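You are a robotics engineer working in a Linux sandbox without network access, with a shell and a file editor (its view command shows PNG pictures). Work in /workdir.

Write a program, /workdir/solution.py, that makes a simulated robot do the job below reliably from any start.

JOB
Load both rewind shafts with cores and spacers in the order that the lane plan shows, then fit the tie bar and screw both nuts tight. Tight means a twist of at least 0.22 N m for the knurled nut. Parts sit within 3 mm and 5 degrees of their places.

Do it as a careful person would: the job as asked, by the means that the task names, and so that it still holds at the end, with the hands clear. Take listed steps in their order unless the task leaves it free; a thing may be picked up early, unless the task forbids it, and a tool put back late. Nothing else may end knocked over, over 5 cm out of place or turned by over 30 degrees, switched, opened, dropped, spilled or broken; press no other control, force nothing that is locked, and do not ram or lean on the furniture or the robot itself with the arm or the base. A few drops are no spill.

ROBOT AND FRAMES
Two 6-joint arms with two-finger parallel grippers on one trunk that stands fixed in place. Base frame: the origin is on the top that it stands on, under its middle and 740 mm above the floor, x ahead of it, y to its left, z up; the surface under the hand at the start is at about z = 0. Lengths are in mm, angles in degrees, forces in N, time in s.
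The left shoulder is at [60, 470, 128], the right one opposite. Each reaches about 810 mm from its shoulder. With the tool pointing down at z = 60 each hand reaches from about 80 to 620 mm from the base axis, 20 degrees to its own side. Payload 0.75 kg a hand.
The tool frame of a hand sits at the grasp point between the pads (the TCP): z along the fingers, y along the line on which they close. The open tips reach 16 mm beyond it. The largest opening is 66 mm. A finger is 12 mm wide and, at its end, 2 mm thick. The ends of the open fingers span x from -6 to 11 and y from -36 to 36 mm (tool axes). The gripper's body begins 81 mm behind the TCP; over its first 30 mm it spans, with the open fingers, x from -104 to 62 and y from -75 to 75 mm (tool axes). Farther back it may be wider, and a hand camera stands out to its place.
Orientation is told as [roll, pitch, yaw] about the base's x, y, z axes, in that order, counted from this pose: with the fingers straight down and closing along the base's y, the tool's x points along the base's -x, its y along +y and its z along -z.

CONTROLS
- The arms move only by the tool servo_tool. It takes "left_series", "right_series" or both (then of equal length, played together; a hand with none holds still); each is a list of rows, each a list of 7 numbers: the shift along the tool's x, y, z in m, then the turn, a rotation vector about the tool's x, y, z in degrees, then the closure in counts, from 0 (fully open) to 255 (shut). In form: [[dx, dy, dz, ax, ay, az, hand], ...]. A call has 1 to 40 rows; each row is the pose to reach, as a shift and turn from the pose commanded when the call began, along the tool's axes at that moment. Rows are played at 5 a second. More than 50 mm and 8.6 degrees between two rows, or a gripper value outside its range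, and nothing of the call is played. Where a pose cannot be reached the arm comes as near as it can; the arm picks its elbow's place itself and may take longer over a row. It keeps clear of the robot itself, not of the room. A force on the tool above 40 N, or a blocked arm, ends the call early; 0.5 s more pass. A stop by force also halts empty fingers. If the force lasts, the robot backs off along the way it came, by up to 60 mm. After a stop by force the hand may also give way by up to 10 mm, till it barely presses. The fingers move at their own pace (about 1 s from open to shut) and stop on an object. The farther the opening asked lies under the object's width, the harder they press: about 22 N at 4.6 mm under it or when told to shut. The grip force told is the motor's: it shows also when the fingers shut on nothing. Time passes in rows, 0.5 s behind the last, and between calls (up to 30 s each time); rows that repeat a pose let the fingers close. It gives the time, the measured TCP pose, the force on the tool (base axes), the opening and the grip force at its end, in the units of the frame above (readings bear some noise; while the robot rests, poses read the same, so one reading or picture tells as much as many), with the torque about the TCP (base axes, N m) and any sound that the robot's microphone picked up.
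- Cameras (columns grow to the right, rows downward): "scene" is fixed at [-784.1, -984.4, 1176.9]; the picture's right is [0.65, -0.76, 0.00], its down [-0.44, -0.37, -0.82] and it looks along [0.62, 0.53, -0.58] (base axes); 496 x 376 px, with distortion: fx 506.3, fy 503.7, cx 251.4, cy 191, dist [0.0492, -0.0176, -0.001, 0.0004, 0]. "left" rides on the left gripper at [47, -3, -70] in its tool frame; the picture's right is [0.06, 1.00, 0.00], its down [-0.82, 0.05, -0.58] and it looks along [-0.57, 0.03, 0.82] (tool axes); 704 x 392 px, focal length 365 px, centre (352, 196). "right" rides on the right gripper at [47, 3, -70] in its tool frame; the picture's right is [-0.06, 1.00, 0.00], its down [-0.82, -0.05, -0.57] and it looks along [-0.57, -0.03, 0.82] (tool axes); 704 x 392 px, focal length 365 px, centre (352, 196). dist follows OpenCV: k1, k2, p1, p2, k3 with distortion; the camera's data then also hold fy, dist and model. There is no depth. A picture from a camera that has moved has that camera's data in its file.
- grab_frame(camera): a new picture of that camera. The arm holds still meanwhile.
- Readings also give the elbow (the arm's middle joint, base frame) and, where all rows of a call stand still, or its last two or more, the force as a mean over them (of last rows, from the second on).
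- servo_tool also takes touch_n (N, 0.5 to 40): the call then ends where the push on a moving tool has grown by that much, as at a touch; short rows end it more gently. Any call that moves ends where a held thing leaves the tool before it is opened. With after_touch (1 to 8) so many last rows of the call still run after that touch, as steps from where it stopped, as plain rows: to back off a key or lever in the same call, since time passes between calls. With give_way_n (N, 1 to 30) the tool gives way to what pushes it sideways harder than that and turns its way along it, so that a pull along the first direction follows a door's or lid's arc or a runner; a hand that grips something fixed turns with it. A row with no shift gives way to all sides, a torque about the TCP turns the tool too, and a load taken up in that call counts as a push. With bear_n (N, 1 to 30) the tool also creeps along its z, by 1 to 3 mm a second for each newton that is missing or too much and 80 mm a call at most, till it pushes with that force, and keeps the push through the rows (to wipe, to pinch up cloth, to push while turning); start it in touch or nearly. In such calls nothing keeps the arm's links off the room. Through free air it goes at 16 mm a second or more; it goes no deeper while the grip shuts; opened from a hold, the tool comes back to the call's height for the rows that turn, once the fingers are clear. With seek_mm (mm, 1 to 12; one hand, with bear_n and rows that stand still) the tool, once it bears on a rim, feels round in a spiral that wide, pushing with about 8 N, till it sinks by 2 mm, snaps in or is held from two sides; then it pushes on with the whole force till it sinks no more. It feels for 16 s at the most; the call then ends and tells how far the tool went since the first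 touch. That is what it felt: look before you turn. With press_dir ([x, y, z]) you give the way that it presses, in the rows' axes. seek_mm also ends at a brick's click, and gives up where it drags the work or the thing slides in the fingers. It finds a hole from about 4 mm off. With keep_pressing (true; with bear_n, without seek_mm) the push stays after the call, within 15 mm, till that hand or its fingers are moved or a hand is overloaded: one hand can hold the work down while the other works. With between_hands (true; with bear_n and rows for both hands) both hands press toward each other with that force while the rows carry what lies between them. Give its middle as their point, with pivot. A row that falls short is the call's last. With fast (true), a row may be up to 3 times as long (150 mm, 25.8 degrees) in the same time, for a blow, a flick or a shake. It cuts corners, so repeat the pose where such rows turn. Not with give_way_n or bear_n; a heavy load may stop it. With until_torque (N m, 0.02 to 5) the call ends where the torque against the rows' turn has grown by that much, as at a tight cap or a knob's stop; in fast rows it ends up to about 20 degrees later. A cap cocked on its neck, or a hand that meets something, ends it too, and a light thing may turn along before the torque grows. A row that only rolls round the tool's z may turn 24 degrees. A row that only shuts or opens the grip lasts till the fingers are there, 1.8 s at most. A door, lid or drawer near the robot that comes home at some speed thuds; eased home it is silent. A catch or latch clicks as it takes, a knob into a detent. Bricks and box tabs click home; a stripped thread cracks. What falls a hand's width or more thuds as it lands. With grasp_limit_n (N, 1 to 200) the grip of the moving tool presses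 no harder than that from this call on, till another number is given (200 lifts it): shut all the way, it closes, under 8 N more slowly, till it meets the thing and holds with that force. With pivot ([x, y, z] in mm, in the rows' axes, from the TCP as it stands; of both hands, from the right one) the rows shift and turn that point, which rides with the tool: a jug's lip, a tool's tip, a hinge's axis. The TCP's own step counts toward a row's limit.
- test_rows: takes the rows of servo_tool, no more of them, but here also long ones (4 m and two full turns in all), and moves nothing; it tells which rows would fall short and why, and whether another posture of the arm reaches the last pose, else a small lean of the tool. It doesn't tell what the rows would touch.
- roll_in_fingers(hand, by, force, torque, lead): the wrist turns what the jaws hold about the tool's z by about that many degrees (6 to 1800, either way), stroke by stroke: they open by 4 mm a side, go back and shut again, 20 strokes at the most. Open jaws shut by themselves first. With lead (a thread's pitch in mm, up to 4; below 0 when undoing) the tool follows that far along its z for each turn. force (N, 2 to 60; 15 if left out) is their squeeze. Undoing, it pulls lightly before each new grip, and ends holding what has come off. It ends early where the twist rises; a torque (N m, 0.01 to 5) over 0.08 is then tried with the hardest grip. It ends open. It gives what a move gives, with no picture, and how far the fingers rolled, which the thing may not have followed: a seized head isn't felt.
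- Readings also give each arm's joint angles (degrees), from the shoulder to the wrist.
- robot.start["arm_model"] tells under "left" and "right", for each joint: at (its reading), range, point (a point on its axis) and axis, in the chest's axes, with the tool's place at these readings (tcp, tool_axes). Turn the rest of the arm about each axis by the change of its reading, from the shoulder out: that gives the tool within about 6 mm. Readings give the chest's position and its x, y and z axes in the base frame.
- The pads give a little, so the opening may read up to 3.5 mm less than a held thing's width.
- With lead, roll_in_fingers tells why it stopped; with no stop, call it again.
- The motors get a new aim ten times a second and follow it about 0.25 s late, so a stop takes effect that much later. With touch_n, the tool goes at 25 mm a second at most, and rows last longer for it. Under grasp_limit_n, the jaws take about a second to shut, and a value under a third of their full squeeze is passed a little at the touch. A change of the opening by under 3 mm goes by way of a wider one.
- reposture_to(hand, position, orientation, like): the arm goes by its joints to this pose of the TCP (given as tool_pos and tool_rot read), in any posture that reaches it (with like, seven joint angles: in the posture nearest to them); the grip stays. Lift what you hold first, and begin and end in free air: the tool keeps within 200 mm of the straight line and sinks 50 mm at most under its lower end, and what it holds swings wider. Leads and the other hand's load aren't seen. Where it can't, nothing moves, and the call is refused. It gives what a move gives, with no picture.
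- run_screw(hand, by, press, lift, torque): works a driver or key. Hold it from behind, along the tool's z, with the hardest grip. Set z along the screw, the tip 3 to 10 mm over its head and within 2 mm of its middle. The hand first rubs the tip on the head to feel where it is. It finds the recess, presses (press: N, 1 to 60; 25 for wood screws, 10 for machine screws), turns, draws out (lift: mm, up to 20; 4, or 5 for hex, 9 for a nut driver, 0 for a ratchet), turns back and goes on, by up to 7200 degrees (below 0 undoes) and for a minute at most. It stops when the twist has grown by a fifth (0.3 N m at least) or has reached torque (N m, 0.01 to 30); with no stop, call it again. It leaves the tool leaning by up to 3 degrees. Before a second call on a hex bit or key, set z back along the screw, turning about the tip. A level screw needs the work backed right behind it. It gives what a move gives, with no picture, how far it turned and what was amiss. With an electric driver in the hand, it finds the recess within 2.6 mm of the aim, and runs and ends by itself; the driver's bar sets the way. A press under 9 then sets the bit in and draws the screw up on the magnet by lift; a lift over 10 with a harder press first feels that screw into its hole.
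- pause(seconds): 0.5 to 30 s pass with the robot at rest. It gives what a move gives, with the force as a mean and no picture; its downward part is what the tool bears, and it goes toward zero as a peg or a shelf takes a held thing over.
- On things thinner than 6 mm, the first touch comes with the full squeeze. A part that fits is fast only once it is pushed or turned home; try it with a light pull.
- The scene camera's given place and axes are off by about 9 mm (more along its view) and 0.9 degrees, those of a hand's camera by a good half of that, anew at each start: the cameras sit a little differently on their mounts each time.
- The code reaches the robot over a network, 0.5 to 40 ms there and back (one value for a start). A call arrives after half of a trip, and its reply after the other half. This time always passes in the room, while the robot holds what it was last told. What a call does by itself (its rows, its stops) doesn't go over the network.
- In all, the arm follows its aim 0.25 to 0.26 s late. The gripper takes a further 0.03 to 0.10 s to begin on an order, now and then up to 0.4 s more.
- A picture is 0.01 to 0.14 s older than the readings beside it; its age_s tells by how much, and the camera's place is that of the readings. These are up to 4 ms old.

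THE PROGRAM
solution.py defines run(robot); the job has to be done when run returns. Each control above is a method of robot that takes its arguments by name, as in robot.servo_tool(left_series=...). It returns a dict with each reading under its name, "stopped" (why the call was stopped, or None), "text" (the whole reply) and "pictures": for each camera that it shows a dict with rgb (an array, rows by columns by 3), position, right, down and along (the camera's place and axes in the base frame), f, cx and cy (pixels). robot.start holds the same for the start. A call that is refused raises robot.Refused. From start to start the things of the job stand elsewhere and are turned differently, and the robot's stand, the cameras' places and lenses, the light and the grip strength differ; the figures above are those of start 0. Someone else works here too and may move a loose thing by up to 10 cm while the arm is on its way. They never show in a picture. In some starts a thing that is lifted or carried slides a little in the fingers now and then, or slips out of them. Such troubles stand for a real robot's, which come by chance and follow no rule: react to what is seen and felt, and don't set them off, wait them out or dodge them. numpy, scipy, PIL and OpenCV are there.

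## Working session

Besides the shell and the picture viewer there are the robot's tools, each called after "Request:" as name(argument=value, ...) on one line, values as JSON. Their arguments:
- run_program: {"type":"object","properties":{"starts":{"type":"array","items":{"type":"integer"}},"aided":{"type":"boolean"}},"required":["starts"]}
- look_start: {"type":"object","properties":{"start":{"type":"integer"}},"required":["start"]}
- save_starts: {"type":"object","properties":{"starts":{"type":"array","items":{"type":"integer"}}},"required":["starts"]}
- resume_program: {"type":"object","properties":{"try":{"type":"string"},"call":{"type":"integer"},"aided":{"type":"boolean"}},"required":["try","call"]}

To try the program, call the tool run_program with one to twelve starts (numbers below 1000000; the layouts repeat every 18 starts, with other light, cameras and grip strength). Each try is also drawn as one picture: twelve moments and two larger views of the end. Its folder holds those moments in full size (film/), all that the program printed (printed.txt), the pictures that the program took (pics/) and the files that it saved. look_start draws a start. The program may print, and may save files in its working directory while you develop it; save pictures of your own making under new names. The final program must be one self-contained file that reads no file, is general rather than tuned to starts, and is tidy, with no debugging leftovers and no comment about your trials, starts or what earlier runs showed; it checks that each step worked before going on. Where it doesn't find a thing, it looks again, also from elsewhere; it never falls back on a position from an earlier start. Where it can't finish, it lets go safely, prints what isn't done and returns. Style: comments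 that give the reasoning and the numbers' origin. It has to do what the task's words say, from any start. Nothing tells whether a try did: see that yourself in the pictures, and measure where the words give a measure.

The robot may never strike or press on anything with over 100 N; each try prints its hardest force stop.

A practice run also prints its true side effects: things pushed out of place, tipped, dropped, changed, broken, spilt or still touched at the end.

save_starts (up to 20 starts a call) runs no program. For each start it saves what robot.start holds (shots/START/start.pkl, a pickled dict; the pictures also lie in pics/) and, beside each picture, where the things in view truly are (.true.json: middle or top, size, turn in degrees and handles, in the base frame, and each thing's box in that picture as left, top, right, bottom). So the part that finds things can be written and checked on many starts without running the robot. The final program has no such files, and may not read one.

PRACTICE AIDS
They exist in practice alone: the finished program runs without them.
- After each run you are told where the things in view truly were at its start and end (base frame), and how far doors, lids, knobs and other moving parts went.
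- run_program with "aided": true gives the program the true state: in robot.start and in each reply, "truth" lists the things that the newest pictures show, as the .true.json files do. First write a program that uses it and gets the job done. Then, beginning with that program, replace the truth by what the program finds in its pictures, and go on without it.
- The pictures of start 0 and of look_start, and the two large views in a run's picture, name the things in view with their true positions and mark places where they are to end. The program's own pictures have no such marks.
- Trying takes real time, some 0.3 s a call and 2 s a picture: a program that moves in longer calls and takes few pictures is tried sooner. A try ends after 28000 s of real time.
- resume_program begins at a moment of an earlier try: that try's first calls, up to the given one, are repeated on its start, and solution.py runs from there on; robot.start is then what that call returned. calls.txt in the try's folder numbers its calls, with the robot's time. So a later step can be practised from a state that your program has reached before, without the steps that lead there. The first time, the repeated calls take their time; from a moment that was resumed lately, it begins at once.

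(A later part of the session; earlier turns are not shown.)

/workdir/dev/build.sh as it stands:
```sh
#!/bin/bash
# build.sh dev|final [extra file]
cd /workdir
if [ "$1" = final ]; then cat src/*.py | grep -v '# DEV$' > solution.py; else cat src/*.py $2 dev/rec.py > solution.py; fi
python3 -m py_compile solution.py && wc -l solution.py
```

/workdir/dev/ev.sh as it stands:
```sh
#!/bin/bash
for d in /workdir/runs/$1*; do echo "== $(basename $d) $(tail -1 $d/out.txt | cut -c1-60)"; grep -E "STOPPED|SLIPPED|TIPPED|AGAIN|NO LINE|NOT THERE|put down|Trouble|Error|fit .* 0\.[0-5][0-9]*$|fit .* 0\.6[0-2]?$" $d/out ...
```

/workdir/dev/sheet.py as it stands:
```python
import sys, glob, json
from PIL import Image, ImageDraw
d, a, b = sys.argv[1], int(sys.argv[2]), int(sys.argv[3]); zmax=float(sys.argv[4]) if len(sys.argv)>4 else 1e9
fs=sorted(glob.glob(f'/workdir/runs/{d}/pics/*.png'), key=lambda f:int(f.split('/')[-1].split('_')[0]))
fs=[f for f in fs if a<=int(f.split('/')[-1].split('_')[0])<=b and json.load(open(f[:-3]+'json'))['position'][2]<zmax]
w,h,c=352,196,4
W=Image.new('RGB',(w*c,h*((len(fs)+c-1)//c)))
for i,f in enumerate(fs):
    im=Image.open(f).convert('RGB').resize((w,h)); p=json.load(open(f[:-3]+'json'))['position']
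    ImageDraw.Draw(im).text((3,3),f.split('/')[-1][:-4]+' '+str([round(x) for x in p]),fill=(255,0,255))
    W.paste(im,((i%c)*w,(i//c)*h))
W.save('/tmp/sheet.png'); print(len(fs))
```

View /tmp/sheet.png

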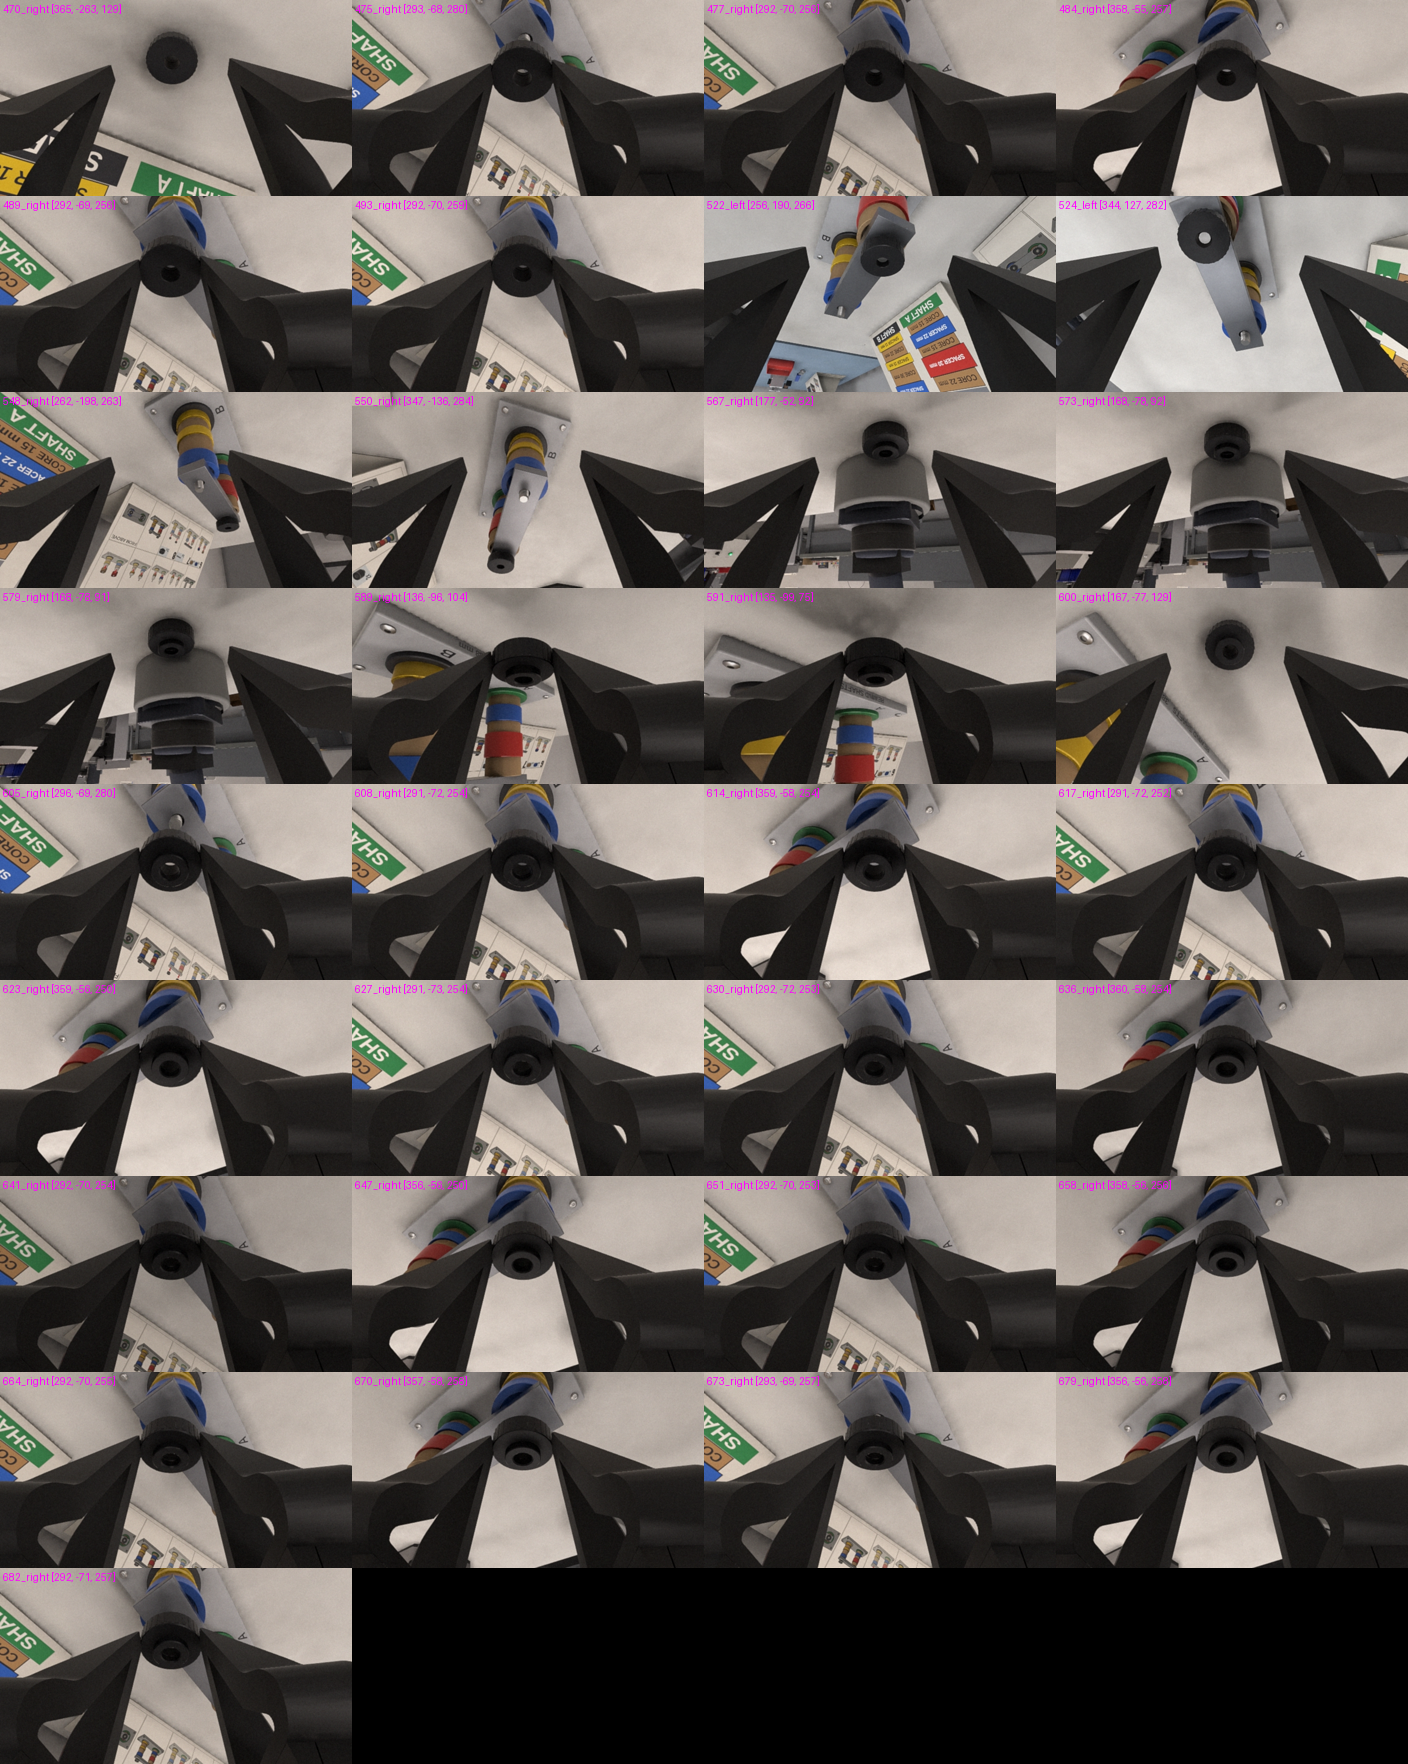

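```bash
cd /workdir && ls runs/045_start1214/pics/*.png | sed 's/.*\///;s/.png//' | tr '\n' ' '; python3 dev/sheet.py 045_start1214 290 420 300; dev/build.sh dev
```

```text
000_left 000_right 000_scene 005_left 008_left 010_left 013_left 015_left 018_left 020_left 023_left 025_left 028_left 030_left 033_left 037_right 039_right 042_right 044_right 046_right 049_right 051_right 054_right 056_right 059_right 061_right 064_right 067_right 074_left 081_left 084_left 087_left 093_left 100_right 108_right 110_right 113_right 119_right 125_left 132_left 134_left 137_left 142_left 147_left 153_left 162_left 165_left 167_left 173_left 176_left 181_left 186_left 192_left 196_left 198_left 200_left 202_left 205_left 210_left 216_right 221_right 225_right 227_right 232_right 237_right 244_right 247_right 251_right 258_left 263_left 267_left 269_left 275_left 279_left 286_left 290_left 292_left 294_left 298_left 300_left 305_left 309_left 315_left 319_left 321_left 323_left 327_left 329_left 333_left 338_left 343_left 345_left 347_left 349_left 355_left 360_right 365_right 371_right 373_right 375_right 377_right 381_right 383_right 390_left 392_left 394_left 396_left 398_left 400_left 402_left 404_left 406_left 409_left 411_left 413_left 416_right 418_right 420_right 422_right 424_right 426_right 428_right 430_right 433_right 435_right 437_right 439_right 444_left 449_left 452_left 455_left 460_left 465_right 473_right 475_right 478_right 483_right 488_left 497_left 499_left 501_left 505_left 509_left 518_left 521_left 646_right 654_right 656_right 660_right 666_left 671_left 675_left 28
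1551 solution.py
```

View /tmp/sheet.png

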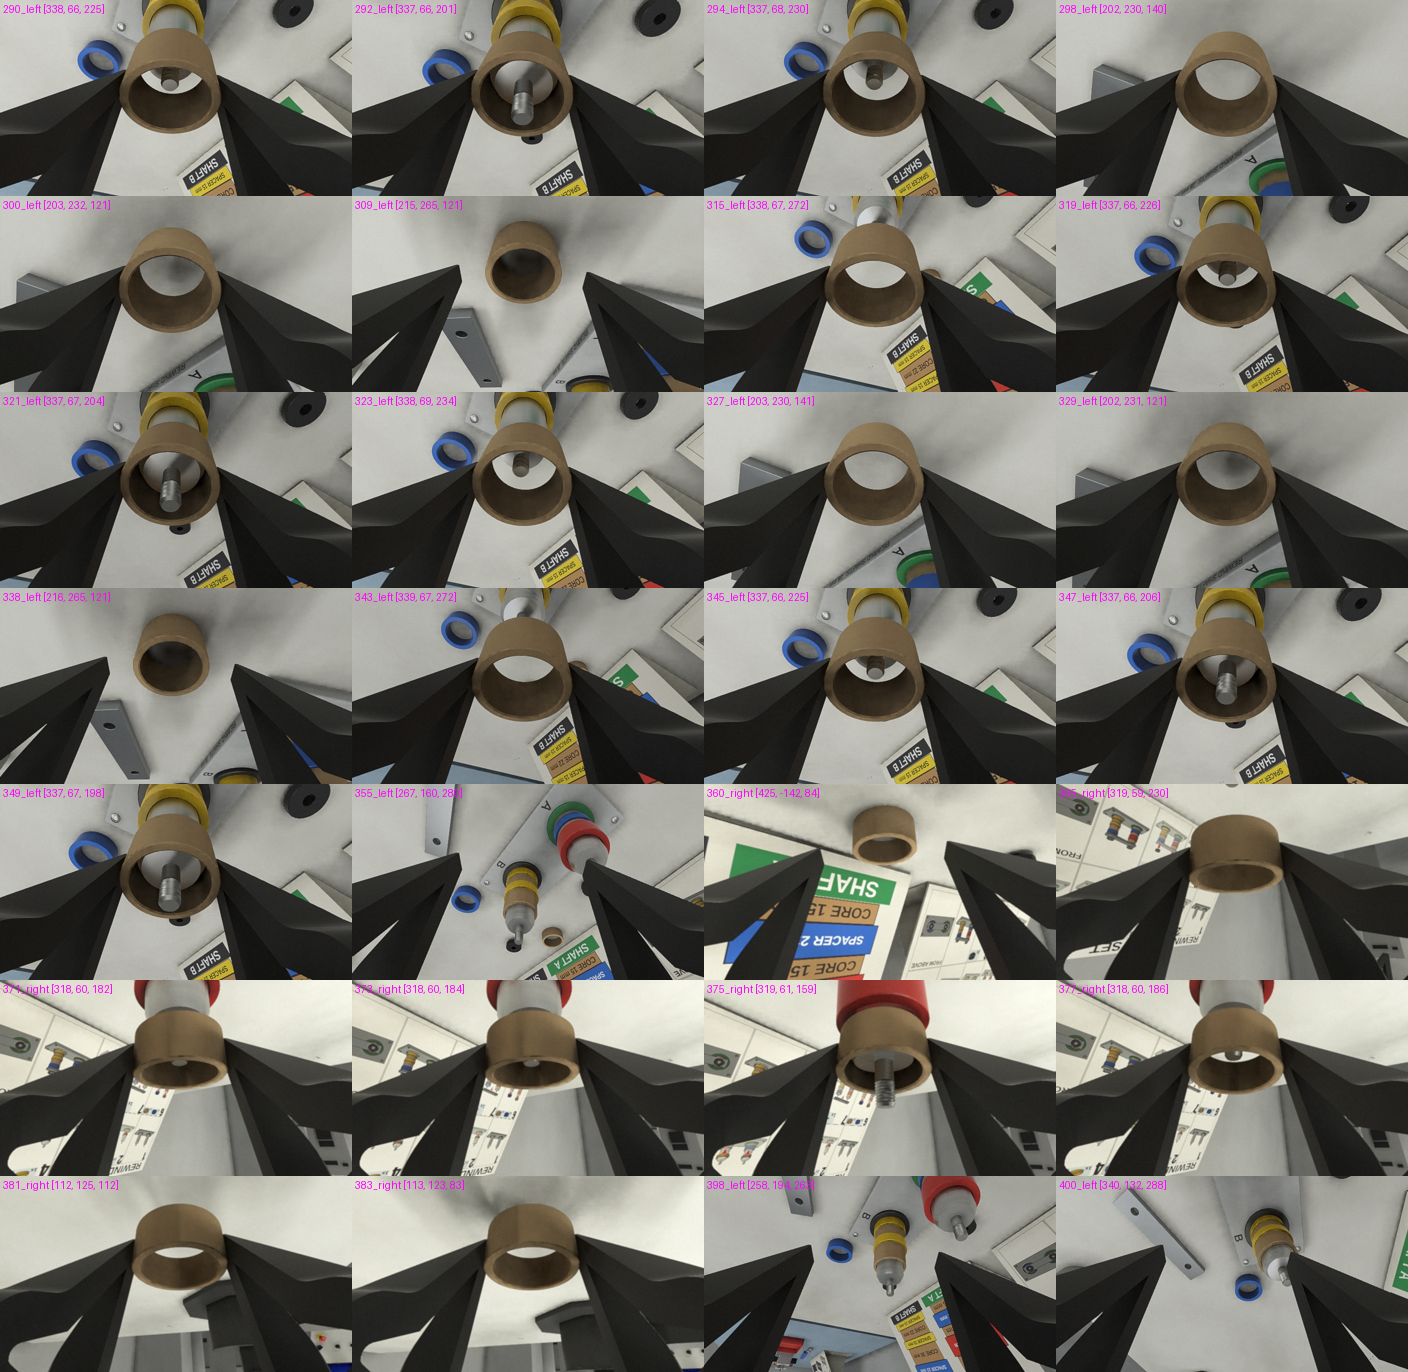

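Request:
run_program(starts=[1223,1214,1219], aided=true)

```text
start 1223: the program ran to its end; ended at 1086 s after 614 calls; force stops 0; side effects: none; picture: runs/046_start1223/film.png
truly, at the start (base frame, mm): narrow core middle [122.0, 119.0, 8.0], turned 107.0 degrees; narrow spacer middle [359.0, -330.0, 8.0], turned -55.0 degrees; medium spacer middle [94.0, -76.0, 11.0], turned -57.0 degrees; medium core middle [291.0, 372.0, 11.0], turned 74.0 degrees; narrow core middle [424.0, -11.0, 8.0], turned 62.0 degrees; narrow spacer middle [190.0, -182.0, 8.0], turned 167.0 degrees; wide spacer middle [328.0, -150.0, 15.0], turned -156.0 degrees; wide core middle [218.0, 254.0, 15.0], turned -5.0 degrees; medium core middle [436.0, -114.0, 11.0], turned -78.0 degrees; medium spacer middle [344.0, 201.0, 11.0], turned -146.0 degrees; tie bar middle [204.0, 81.0, 6.0], turned 86.0 degrees; knurled nut middle [144.0, 229.0, 9.0], turned -27.0 degrees; knurled nut middle [406.0, -233.0, 9.0], turned 50.0 degrees; leaflet middle [578.0, 280.0, 133.0], turned -82.0 degrees; lane plan middle [611.0, -213.0, 133.0], turned -91.0 degrees
truly, at the end (base frame, mm): narrow spacer middle [314.0, -28.0, 64.0], turned -23.0 degrees; medium spacer middle [314.0, -28.0, 112.0], turned -1.0 degrees; medium core middle [314.0, 88.0, 112.0], turned 42.0 degrees; narrow core middle [314.0, 88.0, 64.0], turned 58.0 degrees; narrow spacer middle [314.0, -28.0, 27.0], turned 163.0 degrees; wide spacer middle [314.0, 88.0, 86.0], turned -144.0 degrees; wide core middle [314.0, -28.0, 86.0], turned -10.0 degrees; medium core middle [314.0, -28.0, 46.0], turned -74.0 degrees; medium spacer middle [314.0, 88.0, 46.0], turned -134.0 degrees; tie bar middle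 [313.0, 31.0, 129.0], turned 90.0 degrees; knurled nut middle [314.0, 88.0, 143.0], turned -101.0 degrees; knurled nut middle [314.0, -28.0, 143.0], turned -37.0 degrees; leaflet middle [578.0, 280.0, 133.0], turned -82.0 degrees

start 1214: the program ran to its end; ended at 1241 s after 693 calls; force stops 0; side effects: none; picture: runs/046_start1214/film.png
truly, at the start (base frame, mm): narrow core middle [214.0, 268.0, 8.0], turned 73.0 degrees; narrow spacer middle [371.0, -277.0, 8.0], turned -28.0 degrees; medium spacer middle [310.0, -84.0, 11.0], turned 162.0 degrees; medium core middle [84.0, 166.0, 11.0], turned -38.0 degrees; narrow spacer middle [221.0, -240.0, 8.0], turned 26.0 degrees; wide spacer middle [333.0, -172.0, 15.0], turned 27.0 degrees; wide core middle [478.0, 474.0, 15.0], turned -142.0 degrees; medium core middle [515.0, -66.0, 11.0], turned 167.0 degrees; medium spacer middle [394.0, 297.0, 11.0], turned 9.0 degrees; tie bar middle [201.0, 49.0, 6.0], turned -72.0 degrees; knurled nut middle [476.0, 83.0, 9.0], turned 141.0 degrees; knurled nut middle [465.0, -146.0, 9.0], turned 130.0 degrees; leaflet middle [663.0, 280.0, 133.0], turned -88.0 degrees; lane plan middle [663.0, -160.0, 133.0], turned -90.0 degrees
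truly, at the end (base frame, mm): narrow core middle [364.0, 138.0, 27.0], turned 78.0 degrees; narrow spacer middle [364.0, 22.0, 27.0], turned -2.0 degrees; medium spacer middle [364.0, 22.0, 112.0], turned 162.0 degrees; medium core middle [364.0, 22.0, 46.0], turned -17.0 degrees; narrow core middle [364.0, 138.0, 64.0], turned -3.0 degrees; narrow spacer middle [364.0, 22.0, 64.0], turned 38.0 degrees; wide spacer middle [364.0, 138.0, 86.0], turned 101.0 degrees; wide core middle [364.0, 22.0, 86.0], turned -172.0 degrees; medium core middle [364.0, 138.0, 112.0], turned -148.0 degrees; medium spacer middle [364.0, 138.0, 46.0], turned -10.0 degrees; tie bar middle [363.0, 81.0, 129.0], turned -90.0 degrees; knurled nut middle [364.0, 138.0, 143.0], turned 55.0 degrees; knurled nut middle [364.0, 22.0, 143.0], turned 54.0 degrees

start 1219: the program ran to its end; ended at 1290 s after 802 calls; force stops 0; side effects: none; picture: runs/046_start1219/film.png
truly, at the start (base frame, mm): narrow core middle [446.0, -36.0, 8.0], turned -126.0 degrees; narrow spacer middle [214.0, -166.0, 8.0], turned 124.0 degrees; medium spacer middle [361.0, -370.0, 11.0], turned -123.0 degrees; medium core middle [215.0, 291.0, 11.0], turned -13.0 degrees; narrow core middle [293.0, 278.0, 8.0], turned 106.0 degrees; narrow spacer middle [59.0, -203.0, 8.0], turned -175.0 degrees; wide spacer middle [369.0, -237.0, 15.0], turned 96.0 degrees; wide core middle [434.0, 103.0, 15.0], turned 159.0 degrees; medium core middle [445.0, -190.0, 11.0], turned -31.0 degrees; medium spacer middle [422.0, 262.0, 11.0], turned 161.0 degrees; tie bar middle [137.0, 55.0, 6.0], turned -119.0 degrees; knurled nut middle [99.0, 338.0, 9.0], turned 107.0 degrees; knurled nut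 middle [355.0, -149.0, 9.0], turned 37.0 degrees; leaflet middle [609.0, 255.0, 133.0], turned -93.0 degrees; lane plan middle [602.0, -186.0, 133.0], turned -90.0 degrees
truly, at the end (base frame, mm): narrow core middle [314.0, 88.0, 64.0], turned -110.0 degrees; narrow spacer middle [314.0, -28.0, 27.0], turned 128.0 degrees; medium spacer middle [314.0, -28.0, 112.0], turned -76.0 degrees; medium core middle [314.0, 88.0, 112.0], turned -21.0 degrees; narrow core middle [314.0, 88.0, 27.0], turned 87.0 degrees; narrow spacer middle [314.0, -28.0, 64.0], turned 169.0 degrees; wide spacer middle [314.0, 88.0, 86.0], turned 127.0 degrees; wide core middle [314.0, -28.0, 86.0], turned 134.0 degrees; medium core middle [314.0, -28.0, 46.0], turned -17.0 degrees; medium spacer middle [314.0, 88.0, 46.0], turned 144.0 degrees; tie bar middle [313.0, 30.0, 129.0], turned -90.0 degrees; knurled nut middle [314.0, -28.0, 143.0], turned 133.0 degrees; knurled nut middle [314.0, 88.0, 143.0], turned 40.0 degrees
```

```bash
cd /workdir && dev/ev.sh 046 | cut -c1-200; cat dev/lift.py; python3 dev/lift.py 046; awk '/STEP nut B/,/TIGHT/' runs/046_start1223/out.txt | cut -c1-220 | head -40
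```

```text
== 046_start1214 [693 1241s] real 1287.79 cpu 147.41
[151 301s] TIPPED -9.32
[167 334s] NOT THERE [('core 30 mm', array([483.95, 468.33])), ('spacer 15 mm', array([ 247.66, -163.2 ]))]
[198 393s] put down [130. -25.   0.] 125
[245 488s] TIPPED -5.35
[270 538s] fit core 22 mm [ 0.    0.03  0.07 -0.47  0.  ] 0.54
[271 538s] fit core 22 mm [ 0.1   0.03 -0.04 -0.35  0.  ] 0.57
[272 538s] fit core 22 mm [ 0.08  0.02 -0.02 -0.38  0.  ] 0.6
[274 538s] put down [230. 200.   0.] 75
[516 965s] put down [230.  25.   0.] 75
== 046_start1219 [802 1290s] real 1318.44 cpu 138.46
[292 600s] put down [180. 100.   0.] 120
[444 845s] NOT THERE [('spacer 22 mm', array([ 364.98, -363.65])), ('nut', array([180.71, 100.02]))]
[608 957s] put down [180. -25.   0.] -60
[632 1009s] fit nut [ 2.21  0.06 -4.66 23.18 -0.01] 0.48
[638 1017s] fit nut [ 1.84  0.01  2.08 18.51 -0.04] 0.42
[641 1024s] NUT AGAIN
[647 1035s] fit nut [ 1.63  0.12  2.47 18.76 -0.05] 0.39
[650 1043s] NUT AGAIN
[659 1058s] fit nut [ 1.67 -0.11  2.45 18.86 -0.01] 0.4
[662 1066s] NUT AGAIN
[670 1078s] fit nut [ 1.78 -0.19  2.21 18.85  0.06] 0.46
[673 1085s] STOPPED ['stopped in row 5 (right hand): the held thing left the tool; the commanded pose is now the measured one']
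[673 1085s] SLIPPED nut 0.0 [311.84 -18.48 165.67]
== 046_start1223 [614 1086s] real 1168.52 cpu 120.29
[211 451s] TIPPED -6.76
[273 569s] NOT THERE [('tie bar', array([190.68,  64.67])), ('tie bar', array([183.12, -50.85]))]
[447 838s] fit nut [ 2.31  0.06  1.67 17.77  0.11] 0.45
import re,glob,collections,sys
import numpy as np
T=collections.Counter(); H=collections.Counter(); U=[]
for f in sorted(glob.glob(f'/workdir/runs/{sys.argv[1]}*/out.txt')):
    L=[]
    for l in open(f):
        if 'lowered' in l: L.append(l)
        if 'SEATED' in l:
            s=l.split('SEATED')[1].split()[0]; H[s.find('#'*8)]+=1
            m=[re.search(r'lowered ([\d.]+) \[([^\]]*)\].*, ([\d.]+)\], (\d+)\)\]',x) for x in L[-2:]]
            if len(m)==2 and all(m): T[int(m[0][4]),int(m[1][4])]+=1; U.append(float(m[1][3])-float(m[0][3]))
            L=[]
print('tilt before/after',sorted(T.items())); print('heights',sorted(H.items())); print('rise',sorted(collections.Counter(U).items()))
tilt before/after [((0, 0), 8), ((0, 1), 1), ((1, 0), 4), ((1, 1), 8), ((1, 2), 1), ((2, 2), 7), ((6, 6), 1)]
heights [(0, 4), (1, 12), (2, 9), (3, 1), (4, 4)]
rise [(0.0, 3), (1.0, 10), (2.0, 10), (3.0, 4), (4.0, 3)]
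[432 810s] STEP nut B
[432 810s] plan nut 0.15 [ 405.14 -230.12] right 35 0 60.44
[437 822s]   settle 0 [-2.31 -0.43 15.63 -0.08 -0.    0.11] [ 0.24  0.22 -0.21 -0.16  0.15  0.04] 99.0
[438 824s]   settle 1 [ 0.48  0.22 -0.47 -0.01 -0.07  0.24] [ 0.24  0.27 -0.24 -0.19  0.09 -0.08] 99.0
[438 824s]   settle 0 [ 0.48  0.22 18.53 -0.01 -0.07  0.24] [ 0.24  0.27 -0.24 -0.19  0.09 -0.08] 99.0
[439 826s]   settle 1 [ 0.01 -0.53 -0.48  0.   -0.2  -0.22] [ 0.24  0.22 -0.08 -0.27 -0.11  0.09] 101.0
[440 827s]   settle 2 [-0.47 -0.58 -0.79 -0.1   0.1  -0.22] [ 0.23  0.3  -0.11 -0.29  0.01  0.23] 101.0
[441 828s]   settle 3 [-0.27 -0.14 -0.59  0.03  0.08  0.28] [ 0.21  0.3  -0.02 -0.24 -0.09  0.02] 101.0
[442 831s] gripped 33.8 32.7 [ 0.2  -0.43 11.6 ]
[444 835s] fit nut [ 1.   -0.08 -0.87  1.86  0.03] 0.92
[444 835s]   settle 0 [ 1.32  2.95 33.2  -0.06  0.08 -0.18] [ 0.23  0.22  0.1  -0.22 -0.08  0.14] 40.0
[445 837s]   settle 1 [-0.88 -0.35  1.5   0.18  0.14  0.44] [ 0.22  0.06  0.2  -0.09 -0.07 -0.12] 52.0
[446 838s]   settle 2 [-0.17 -0.    1.22  0.28 -0.12 -0.06] [ 0.22  0.02  0.12 -0.07  0.01 -0.09] 52.0
[447 838s] fit nut [ 2.31  0.06  1.67 17.77  0.11] 0.45
[448 841s] lowered 138.5 [ 0.02 -0.01  5.16] 33.8 [([314.0, -28.0, 153.0], 0)]
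[450 846s] lowered 151.66 [-0.32 -0.26 -8.34] 33.8 [([314.0, -28.0, 152.0], 0)]
[451 848s] lowered 143.66 [-0.37 -0.38 -0.35] 33.8 [([314.0, -28.0, 152.0], 0)]
[453 854s]   settle 0 [ 1.25  0.81 -1.51  0.03 -0.26 -0.  ] [ 0.22  0.02  0.12 -0.07  0.01 -0.09] 54.0
[454 855s]   settle 1 [ 0.37  0.87 -1.73 -0.06  0.04  0.2 ] [ 0.22  0.1   0.18 -0.07 -0.19 -0.2 ] 54.0
[455 858s] gripped 34.8 8.4 [-1.31 -0.12 10.17]
[456 862s] stroke 143.21 0.05 [([314.0, 88.0, 144.0], 0), ([314.0, -28.0, 151.0], 0)]
[458 867s]   settle 0 [ 0.91  1.22 -1.96 -0.31  0.23  0.  ] [ 0.22  0.1   0.18 -0.07 -0.19 -0.2 ] 53.0
[459 868s]   settle 1 [ 0.19 -0.08 -0.17 -0.64  0.37 -0.1 ] [ 0.21  0.09  0.22 -0.06 -0.2  -0.15] 53.0
[460 871s] gripped 35.0 7.2 [-0.31  0.09 11.64]
[461 875s] stroke 141.93 0.02 [([314.0, 88.0, 144.0], 0), ([314.0, -28.0, 150.0], 0)]
[463 881s]   settle 0 [ 0.36  0.46 -0.59 -0.91  0.44  0.  ] [ 0.21  0.09  0.22 -0.06 -0.2  -0.15] 52.0
[464 884s] gripped 35.0 6.4 [-0.56 -0.   11.61]
[465 888s] stroke 140.65 0.06 [([314.0, 88.0, 144.0], 0), ([314.0, -28.0, 148.0], 0)]
[467 893s]   settle 0 [ 0.23  0.66 -0.91 -0.9   0.56  0.  ] [ 0.21  0.09  0.22 -0.06 -0.2  -0.15] 53.0
[468 896s] gripped 34.8 8.5 [-1.29 -0.31 11.7 ]
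[469 900s] stroke 139.36 0.03 [([314.0, 88.0, 144.0], 0), ([314.0, -28.0, 147.0], 0)]
[471 906s]   settle 0 [ 0.44  0.65  0.67 -0.97  0.51  0.  ] [ 0.21  0.09  0.22 -0.06 -0.2  -0.15] 52.0
[472 909s] gripped 34.8 7.5 [-1.38 -0.14 12.89]
[473 913s] stroke 138.07 0.02 [([314.0, 88.0, 144.0], 0), ([314.0, -28.0, 146.0], 0)]
[475 918s]   settle 0 [ 0.49  0.62  1.25 -1.07  0.69  0.01] [ 0.21  0.09  0.22 -0.06 -0.2  -0.15] 52.0
[476 920s]   settle 1 [-0.47  0.02  0.81  0.07 -0.12 -0.18] [ 0.25 -0.01  0.3  -0.1  -0.25  0.  ] 55.0
[477 923s] gripped 34.8 8.3 [ 0.44 -0.07 13.12]
[478 927s] stroke 136.79 0.04 [([314.0, 88.0, 144.0], 0), ([314.0, -28.0, 145.0], 0)]
[480 932s]   settle 0 [-1.07 -0.88  3.58  0.13 -0.07  0.  ] [ 0.25 -0.01  0.3  -0.1  -0.25  0.  ] 55.0
[481 933s]   settle 1 [-0.01 -0.21  1.3   0.3  -0.31  0.21] [ 0.28 -0.01  0.15 -0.18 -0.09 -0.1 ] 56.0
```

```bash
cd /workdir && grep -l "NUT AGAIN" runs/0[23456]*/out.txt | tr '\n' ' '; echo; for r in 038 042; do python3 dev/lift.py $r; done | cut -c1-200; ls runs | sed 's/_.*//' | uniq -c | tr '\n' ' '
```

```text
runs/020_start14/out.txt runs/026_start39/out.txt runs/027_start44/out.txt runs/027_start49/out.txt runs/046_start1219/out.txt 
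tilt before/after [((0, 0), 31), ((0, 1), 2), ((1, 0), 4), ((1, 1), 40), ((1, 2), 1), ((2, 0), 2), ((2, 1), 4), ((2, 2), 18), ((2, 3), 1), ((3, 2), 3), ((3, 3), 11), ((3, 4), 1), ((5, 5), 1), ((6, 6),
heights [(0, 20), (1, 38), (2, 36), (3, 14), (4, 2), (5, 7), (6, 3)]
rise [(-1.0, 1), (0.0, 8), (1.0, 35), (2.0, 27), (3.0, 27), (4.0, 13), (5.0, 5), (6.0, 3), (7.0, 1)]
tilt before/after [((0, 0), 36), ((0, 1), 5), ((1, 0), 4), ((1, 1), 41), ((2, 0), 1), ((2, 1), 9), ((2, 2), 13), ((2, 3), 1), ((3, 2), 3), ((3, 3), 6), ((6, 5), 1)]
heights [(0, 18), (1, 41), (2, 38), (3, 11), (4, 6), (5, 5), (6, 1)]
rise [(-1.0, 2), (0.0, 12), (1.0, 34), (2.0, 36), (3.0, 21), (4.0, 6), (5.0, 8), (7.0, 1)]
      1 002       1 003       4 004       2 005      12 006       2 007       1 008       4 009       4 010       1 011       1 012       1 013       1 014       2 015       6 016       6 017       6 018      12 019      12 020       3 021       3 022       4 023      12 024       3 025       6 026      12 027      12 028       1 029       1 030       1 031       1 032       1 034       1 035       1 036       1 037      12 038       1 039       1 040       1 041      12 042      12 043       1 044      12 045       3 046 
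```

```bash
cd /workdir && awk '/^\[62[0-9]/,/TIGHT/' runs/046_start1219/out.txt | cut -c1-200 | head -75; python3 dev/sheet.py 046_start1219 620 700 300
```

```text
[623 995s]   settle 0 [ 0.43 -4.07 13.48 -0.27  0.19 -0.29] [ 0.06  0.55  0.04 -0.16 -0.02  0.26] 88.0
[624 996s]   settle 1 [ 1.22 -1.17 -0.89 -0.08  0.11  0.06] [-0.07  0.54  0.15 -0.11 -0.07  0.06] 89.0
[624 996s]   settle 0 [ 1.22 -1.17 18.11 -0.08  0.11  0.06] [-0.07  0.54  0.15 -0.11 -0.07  0.06] 89.0
[625 998s]   settle 1 [0.51 0.69 0.53 0.01 0.06 0.11] [-0.11  0.6  -0.01 -0.07  0.04 -0.06] 89.0
[626 999s]   settle 2 [-0.07  0.87 -0.27 -0.02 -0.04  0.11] [-0.08  0.65 -0.06 -0.1  -0.03 -0.08] 89.0
[627 1001s]   settle 3 [-0.28  0.55 -0.68 -0.12 -0.   -0.09] [-0.04  0.67 -0.03 -0.12 -0.17  0.03] 90.0
[628 1002s]   settle 4 [ 0.    0.72  0.12 -0.21  0.03 -0.08] [-0.02  0.69 -0.09 -0.14 -0.19  0.11] 89.0
[629 1004s]   settle 5 [-0.15  0.04 -0.67 -0.22  0.33 -0.09] [-0.08  0.7  -0.03  0.04 -0.3   0.02] 89.0
[630 1006s] gripped 33.9 32.1 [-0.05  0.43 11.21]
[632 1009s] fit nut [ 2.21  0.06 -4.66 23.18 -0.01] 0.48
[632 1009s]   settle 0 [-0.3   0.79 36.38 -0.29 -0.24  0.3 ] [ 0.06  0.23  0.55 -0.18 -0.32 -0.08] 40.0
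[633 1012s]   settle 1 [-0.05 -0.07 -0.13 -0.23 -0.11 -0.21] [ 0.11  0.31  0.43 -0.31 -0.2   0.09] 51.0
[634 1012s] fit nut [ 0.94  0.14 -9.2   4.93  0.05] 0.79
[634 1012s]   settle 0 [-0.14 -0.   -9.28 -0.23 -0.11 -0.21] [ 0.11  0.31  0.43 -0.31 -0.2   0.09] 51.0
[635 1014s]   settle 1 [ 0.72 -0.55 -0.85  0.1   0.02  0.12] [ 0.04  0.21  0.7  -0.27 -0.42 -0.05] 49.0
[636 1015s]   settle 2 [ 0.95 -0.01 -0.14  0.19 -0.03  0.12] [-0.04  0.26  0.63 -0.23 -0.42 -0.19] 49.0
[637 1017s]   settle 3 [ 0.03  0.39 -0.14  0.19 -0.03  0.12] [-0.04  0.24  0.67 -0.19 -0.51 -0.27] 49.0
[638 1017s] fit nut [ 1.84  0.01  2.08 18.51 -0.04] 0.42
[639 1020s] lowered 138.5 [-0.59 -0.16  6.18] 33.9 [([314.0, -28.0, 154.0], 4)]
[641 1024s] lowered 152.68 [-0.41 -0.04  0.22] 33.9 [([314.0, -28.0, 162.0], 5)]
[641 1024s] NUT AGAIN
[643 1030s] lowered 157.68 [0.34 0.1  3.71] 33.9 [([315.0, -28.0, 171.0], 5)]
[644 1030s] fit nut [ 0.03 -0.16 -0.28  0.21 -0.  ] 0.84
[644 1030s]   settle 0 [ 0.45  0.23  7.62  0.17 -1.26 88.92] [-0.04  0.24  0.67 -0.19 -0.51 -0.27] 49.0
[645 1034s]   settle 1 [-1.65  0.26 -1.93 -0.19  0.33 -0.17] [ 0.01  0.33  0.74 -0.07 -0.47 -0.1 ] 49.0
[646 1035s]   settle 2 [ 0.43 -0.24  0.73 -0.37 -0.15 -0.25] [ 0.06  0.45  0.46 -0.26 -0.23  0.08] 48.0
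[647 1035s] fit nut [ 1.63  0.12  2.47 18.76 -0.05] 0.39
[648 1039s] lowered 138.5 [0.25 0.24 6.28] 33.9 [([314.0, -28.0, 154.0], 5)]
[650 1043s] lowered 152.78 [0.29 0.44 0.72] 33.9 [([314.0, -27.0, 162.0], 6)]
[650 1043s] NUT AGAIN
[652 1048s] lowered 157.78 [ 0.12 -0.25  2.24] 33.9 [([314.0, -28.0, 169.0], 6)]
[653 1048s] fit nut [-0.11  0.22 -0.56  0.91  0.01] 0.79
[653 1048s]   settle 0 [-0.49 -0.6   5.98  0.09 -1.4  89.31] [ 0.06  0.45  0.46 -0.26 -0.23  0.08] 50.0
[654 1053s]   settle 1 [ 0.87  0.74  1.46  0.26 -0.31  0.23] [ 0.07  0.4   0.37 -0.35 -0.33 -0.06] 48.0
[655 1054s]   settle 2 [-0.83 -1.48 -4.18 -0.36  0.42 -0.07] [ 0.02  0.42  0.83 -0.23 -0.45 -0.06] 49.0
[656 1056s]   settle 3 [ 0.6  -0.12  2.64 -0.   -0.15  0.05] [ 0.02  0.5   0.38 -0.32 -0.11 -0.1 ] 48.0
[657 1057s]   settle 4 [-0.7   1.4  -1.04  0.19 -0.03  0.03] [ 0.09  0.45  0.59 -0.27 -0.42 -0.05] 48.0
[658 1058s]   settle 5 [ 0.67 -0.09  0.55  0.02  0.07 -0.06] [ 0.03  0.52  0.4  -0.23 -0.29 -0.07] 48.0
[659 1058s] fit nut [ 1.67 -0.11  2.45 18.86 -0.01] 0.4
[660 1062s] lowered 138.5 [-0.89  0.    5.89] 33.9 [([314.0, -28.0, 154.0], 5)]
[662 1066s] lowered 152.39 [ 0.35 -0.39  1.53] 33.9 [([315.0, -29.0, 163.0], 6)]
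[662 1066s] NUT AGAIN
[664 1070s] lowered 157.39 [-0.09 -0.78 -1.4 ] 33.9 [([315.0, -29.0, 165.0], 5)]
[665 1070s] fit nut [-0.01  0.11 -0.32 -1.2  -0.02] 0.78
[665 1070s]   settle 0 [ 1.3  -0.77  2.15  0.37 -1.1  88.79] [ 0.03  0.52  0.4  -0.23 -0.29 -0.07] 50.0
[666 1074s]   settle 1 [-0.31  0.66  1.72  0.3  -0.21 -0.07] [ 0.08  0.37  0.46 -0.25 -0.42  0.02] 49.0
[667 1076s]   settle 2 [ 0.3  -0.54 -2.29  0.07  0.17 -0.18] [-0.01  0.43  0.62 -0.15 -0.51  0.06] 49.0
[668 1077s]   settle 3 [-0.28 -0.58  1.9   0.05 -0.06  0.04] [-0.    0.4   0.44 -0.17 -0.27  0.04] 49.0
[669 1078s]   settle 4 [ 0.37  0.44 -1.19  0.22 -0.16  0.02] [ 0.    0.4   0.58 -0.19 -0.47  0.03] 49.0
[670 1078s] fit nut [ 1.78 -0.19  2.21 18.85  0.06] 0.46
[671 1082s] lowered 138.5 [ 0.14 -0.15  6.13] 33.9 [([314.0, -28.0, 154.0], 3)]
[673 1085s] STOPPED ['stopped in row 5 (right hand): the held thing left the tool; the commanded pose is now the measured one']
[673 1085s] SLIPPED nut 0.0 [311.84 -18.48 165.67]
[675 1092s]   settle 0 [-2.2  -0.78 13.32  0.53 -0.7  -0.  ] [ 0.    0.4   0.58 -0.19 -0.47  0.03] 52.0
[676 1094s]   settle 1 [-0.18  0.11 -3.21 -0.27  0.08  0.08] [ 0.    0.4   0.58 -0.19 -0.47  0.03] 53.0
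[677 1095s]   settle 2 [ 0.97  0.04 -3.12 -0.58  0.34 -0.  ] [-0.01  0.47  0.54 -0.19 -0.44  0.02] 52.0
[678 1096s]   settle 3 [ 0.28  0.74 -1.31 -0.52  0.26  0.  ] [-0.01  0.47  0.59 -0.19 -0.52  0.02] 52.0
[679 1100s] gripped 35.3 6.7 [-0.87  0.18 10.8 ]
[680 1105s] stroke 143.21 0.05 [([314.0, -28.0, 151.0], 0), ([314.0, 88.0, 144.0], 0)]
[682 1111s]   settle 0 [-0.89  0.86 -1.04 -0.78  0.5   0.  ] [-0.01  0.47  0.59 -0.19 -0.52  0.02] 52.0
[683 1112s]   settle 1 [-0.47 -1.17  0.78 -0.14  0.08  0.17] [-0.01  0.42  0.63 -0.19 -0.46 -0.03] 53.0
[684 1114s]   settle 2 [ 0.17 -0.4   0.5   0.11 -0.1  -0.15] [-0.02  0.4   0.62 -0.2  -0.44  0.01] 54.0
[685 1117s] gripped 35.0 8.0 [ 0.48  0.09 12.9 ]
[686 1120s] stroke 141.93 0.04 [([314.0, -28.0, 150.0], 0), ([314.0, 88.0, 144.0], 0)]
[688 1125s]   settle 0 [-0.26 -1.26  3.78  0.29 -0.37  0.  ] [-0.02  0.4   0.62 -0.2  -0.44  0.01] 54.0
[689 1127s]   settle 1 [-0.05 -0.33  0.02  0.71 -0.44  0.07] [-0.02  0.32  0.77 -0.21 -0.57 -0.02] 55.0
[690 1130s] gripped 35.3 8.4 [ 0.31  0.09 12.65]
[691 1135s] stroke 140.64 0.03 [([314.0, -28.0, 149.0], 0), ([314.0, 88.0, 144.0], 0)]
[693 1140s]   settle 0 [-0.25 -0.98  3.42  0.93 -0.41  0.  ] [-0.02  0.32  0.77 -0.21 -0.57 -0.02] 55.0
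[694 1141s]   settle 1 [-0.27  0.82  0.19  0.15  0.02 -0.07] [-0.    0.33  0.72 -0.18 -0.59  0.03] 54.0
[695 1145s] gripped 34.6 8.0 [-1.22  0.04 11.76]
[696 1149s] stroke 139.36 0.1 [([314.0, -28.0, 147.0], 0), ([314.0, 88.0, 144.0], 0)]
[698 1154s]   settle 0 [ 0.12  1.23 -0.16 -0.22  0.03  0.  ] [-0.    0.33  0.72 -0.18 -0.59  0.03] 53.0
[699 1156s]   settle 1 [-0.04  0.81 -0.15 -0.3   0.32  0.31] [-0.01  0.38  0.66 -0.11 -0.6  -0.11] 53.0
[700 1159s] gripped 35.0 8.5 [-1.02 -0.1  11.15]
8
```

View /tmp/sheet.png

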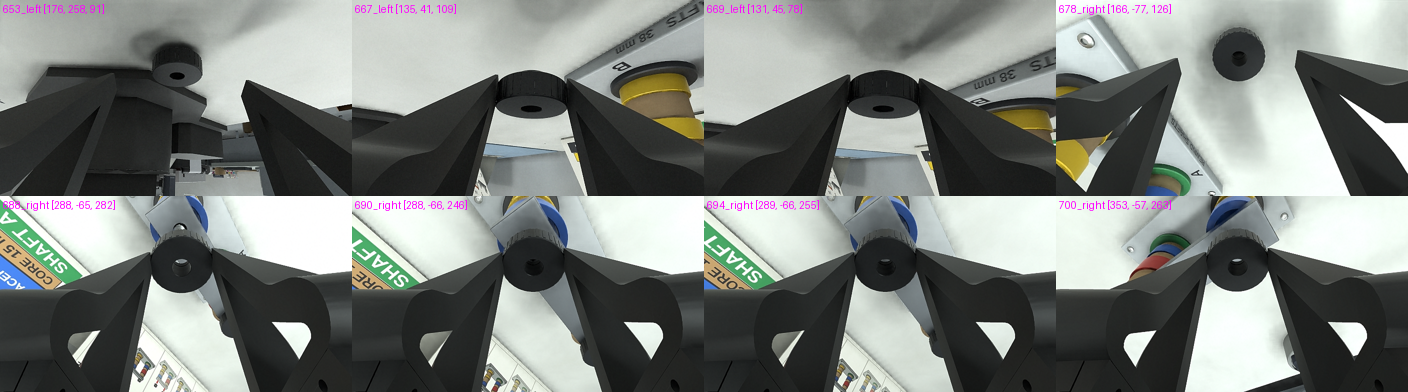

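```bash
cd /workdir && sed -n '/def fit_upright/,/def colours_at/p' src/30_see.py | tail -48
```

```text
        # Neighbouring edge points err together: count the outline as 12 independent pieces.
        spread = np.linalg.inv(fit.jac.T @ fit.jac)[:3, :3] * used.sum() / 12
        spread += np.eye(3) * (norm(centre) / self.focal) ** 2
        spread = spread * EDGE_NOISE ** 2 + np.outer(centre, centre) * RANGE_NOISE ** 2
        weight = np.linalg.inv(np.linalg.cholesky(spread)) @ axes
        # From above, all cores have one outline. From near by, the distance tells them apart: it
        # is good to 3 mm at 100 mm, and its error grows with its square.
        off_table = (centre[2] - drop) / (3 * (drop / 100) ** 2)
        support = np.maximum(2 - every ** 2, 0).sum() / (1 + off_table ** 2) / (centre @ centre)
        return Fit(centre @ axes, weight, support)

    def fit_part(self, kind, centre, axes):
        """How far a part lies off a pose in the camera's frame: (x, y, z, pitch, yaw), or None.

        Anything may lie behind it, so this goes by contrast: first a search for the pose with
        most of it across the outline, then a fit to the edges near that outline.
        """
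        rim, normals = rim_of(kind)

        def drawn(values, rim=rim):
            turned = axes @ turn(Y, values[..., 3]) @ turn(Z, values[..., 4])
            place = (centre + values[..., :3] @ axes.T)[..., None, :]
            # Where a round part's wall faces the camera, its lower edge is the outline.
            facing = ((place @ turned + rim) * normals).sum(-1, keepdims=True) < 0
            return self.pixels(place + (rim - facing * kind.height * Z) @ turned.swapaxes(-1, -2))

        def contrast(pixels, step):
            return norm(sample(self.image, pixels + step * across)
                        - sample(self.image, pixels - step * across), axis=-1)

        along = drawn(np.zeros(5), rim + np.cross(Z, normals) / 10) - drawn(np.zeros(5))
        across = unit(along[:, ::-1] * [-1, 1])
        grid = np.mgrid[-3:3.1, -1:1.1, -6:12:0.75, -24:25:1.5, 0:1].reshape(5, -1).T
        scores = contrast(drawn(grid), 2).clip(0, 0.25).mean(1) / 0.25
        values = grid[np.argmax(scores - 0.02 * norm(grid / PLAY, axis=1))]
        for reach in (5, 4, 3, 3, 3, 3):
            steps, pixels = np.linspace(-reach, reach, 21), drawn(values)
            found = contrast(pixels + steps[:, None, None] * across, 1)
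            misses = steps @ found ** 6 / (found ** 6 + 1e-18).sum(0)
            trust = (found.max(0) > 0.07) * self.inside(pixels) / (1 + (3 * misses / reach) ** 2)
            slopes = ((drawn(values + np.diag(PLAY) / 100) - pixels) * across).sum(-1) * 100 * trust
            values = values + PLAY * np.linalg.solve(slopes @ slopes.T + 2 * np.eye(5),
                                                     slopes @ (misses * trust) - 2 * values / PLAY)
        share = np.sum(trust > 0.6) / max(self.inside(pixels).sum(), len(rim) / 2)
        dbg('fit', kind.name, values, share)  # DEV
        return values if share > 0.62 else None

    def colours_at(self, points, place, axes):
```

```bash
cd /workdir && cat > solution.py <<'E'
def run(robot):
    s = robot.start
    print([l for l in s['text'].split('\n') if not l.startswith(('left_', 'chest', 'right_elbow'))])
    r = robot.grab_frame(camera='right')
    print([(t['centre'], t.get('tilt'), t.get('yaw')) for t in r.get('truth', []) if 'nut' in t['name']])
E
```

```text
(no output)
```

Request:
resume_program(try="045_start1223", call=428, aided=true)

```text
start 1223: the program ran to its end; ended at 824 s after 1 calls; force stops 0; side effects: rw nut1 is still touched; picture: runs/047_start1223/film.png
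truly, at the start (base frame, mm): narrow core middle [122.0, 119.0, 8.0], turned 107.0 degrees; narrow spacer middle [359.0, -330.0, 8.0], turned -55.0 degrees; medium spacer middle [94.0, -76.0, 11.0], turned -57.0 degrees; medium core middle [291.0, 372.0, 11.0], turned 74.0 degrees; narrow core middle [424.0, -11.0, 8.0], turned 62.0 degrees; narrow spacer middle [190.0, -182.0, 8.0], turned 167.0 degrees; wide spacer middle [328.0, -150.0, 15.0], turned -156.0 degrees; wide core middle [218.0, 254.0, 15.0], turned -5.0 degrees; medium core middle [436.0, -114.0, 11.0], turned -78.0 degrees; medium spacer middle [344.0, 201.0, 11.0], turned -146.0 degrees; tie bar middle [204.0, 81.0, 6.0], turned 86.0 degrees; knurled nut middle [144.0, 229.0, 9.0], turned -27.0 degrees; knurled nut middle [406.0, -233.0, 9.0], turned 50.0 degrees; leaflet middle [578.0, 280.0, 133.0], turned -82.0 degrees; lane plan middle [611.0, -213.0, 133.0], turned -91.0 degrees
truly, at the end (base frame, mm): narrow spacer middle [314.0, -28.0, 64.0], turned -24.0 degrees; medium spacer middle [314.0, -28.0, 113.0], turned -1.0 degrees; medium core middle [314.0, 88.0, 112.0], turned 40.0 degrees; narrow core middle [314.0, 88.0, 64.0], turned 57.0 degrees; narrow spacer middle [314.0, -28.0, 27.0], turned 159.0 degrees; wide spacer middle [314.0, 88.0, 86.0], turned -145.0 degrees; wide core middle [314.0, -28.0, 87.0], turned -11.0 degrees; medium core middle [314.0, -28.0, 46.0], turned -74.0 degrees; medium spacer middle [314.0, 88.0, 46.0], turned -135.0 degrees; tie bar middle [313.0, 31.0, 129.0], turned 90.0 degrees; knurled nut middle [314.0, 88.0, 144.0], turned -100.0 degrees; knurled nut middle [314.0, -28.0, 154.0], turned -82.0 degrees; lane plan middle [611.0, -213.0, 133.0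], turned -91.0 degrees; leaflet middle [578.0, 280.0, 133.0], turned -82.0 degrees
['time_s: 823.7', 'right_tool_pos: [315.4, -30.7, 175.3]', 'right_tool_rot: [-0.7, 0.0, -94.6]', 'right_force: [6.5, 11.0, 6.0]', 'right_moment: [-0.25, 0.07, 0.03]', 'right_finger_gap: 33.8', 'right_grip_force: 32.6', 'right_joint angles: [59.6, 32.1, 0.0, 53.2, 0.6, 94.9, 154.2]', "right joints allow a turn about the tool's z of: [20.0, -330.0]"]
[([314.0, 88.0, 144.0], 0, -100.0), ([314.0, -28.0, 154.0], 4, -82.0)]
```

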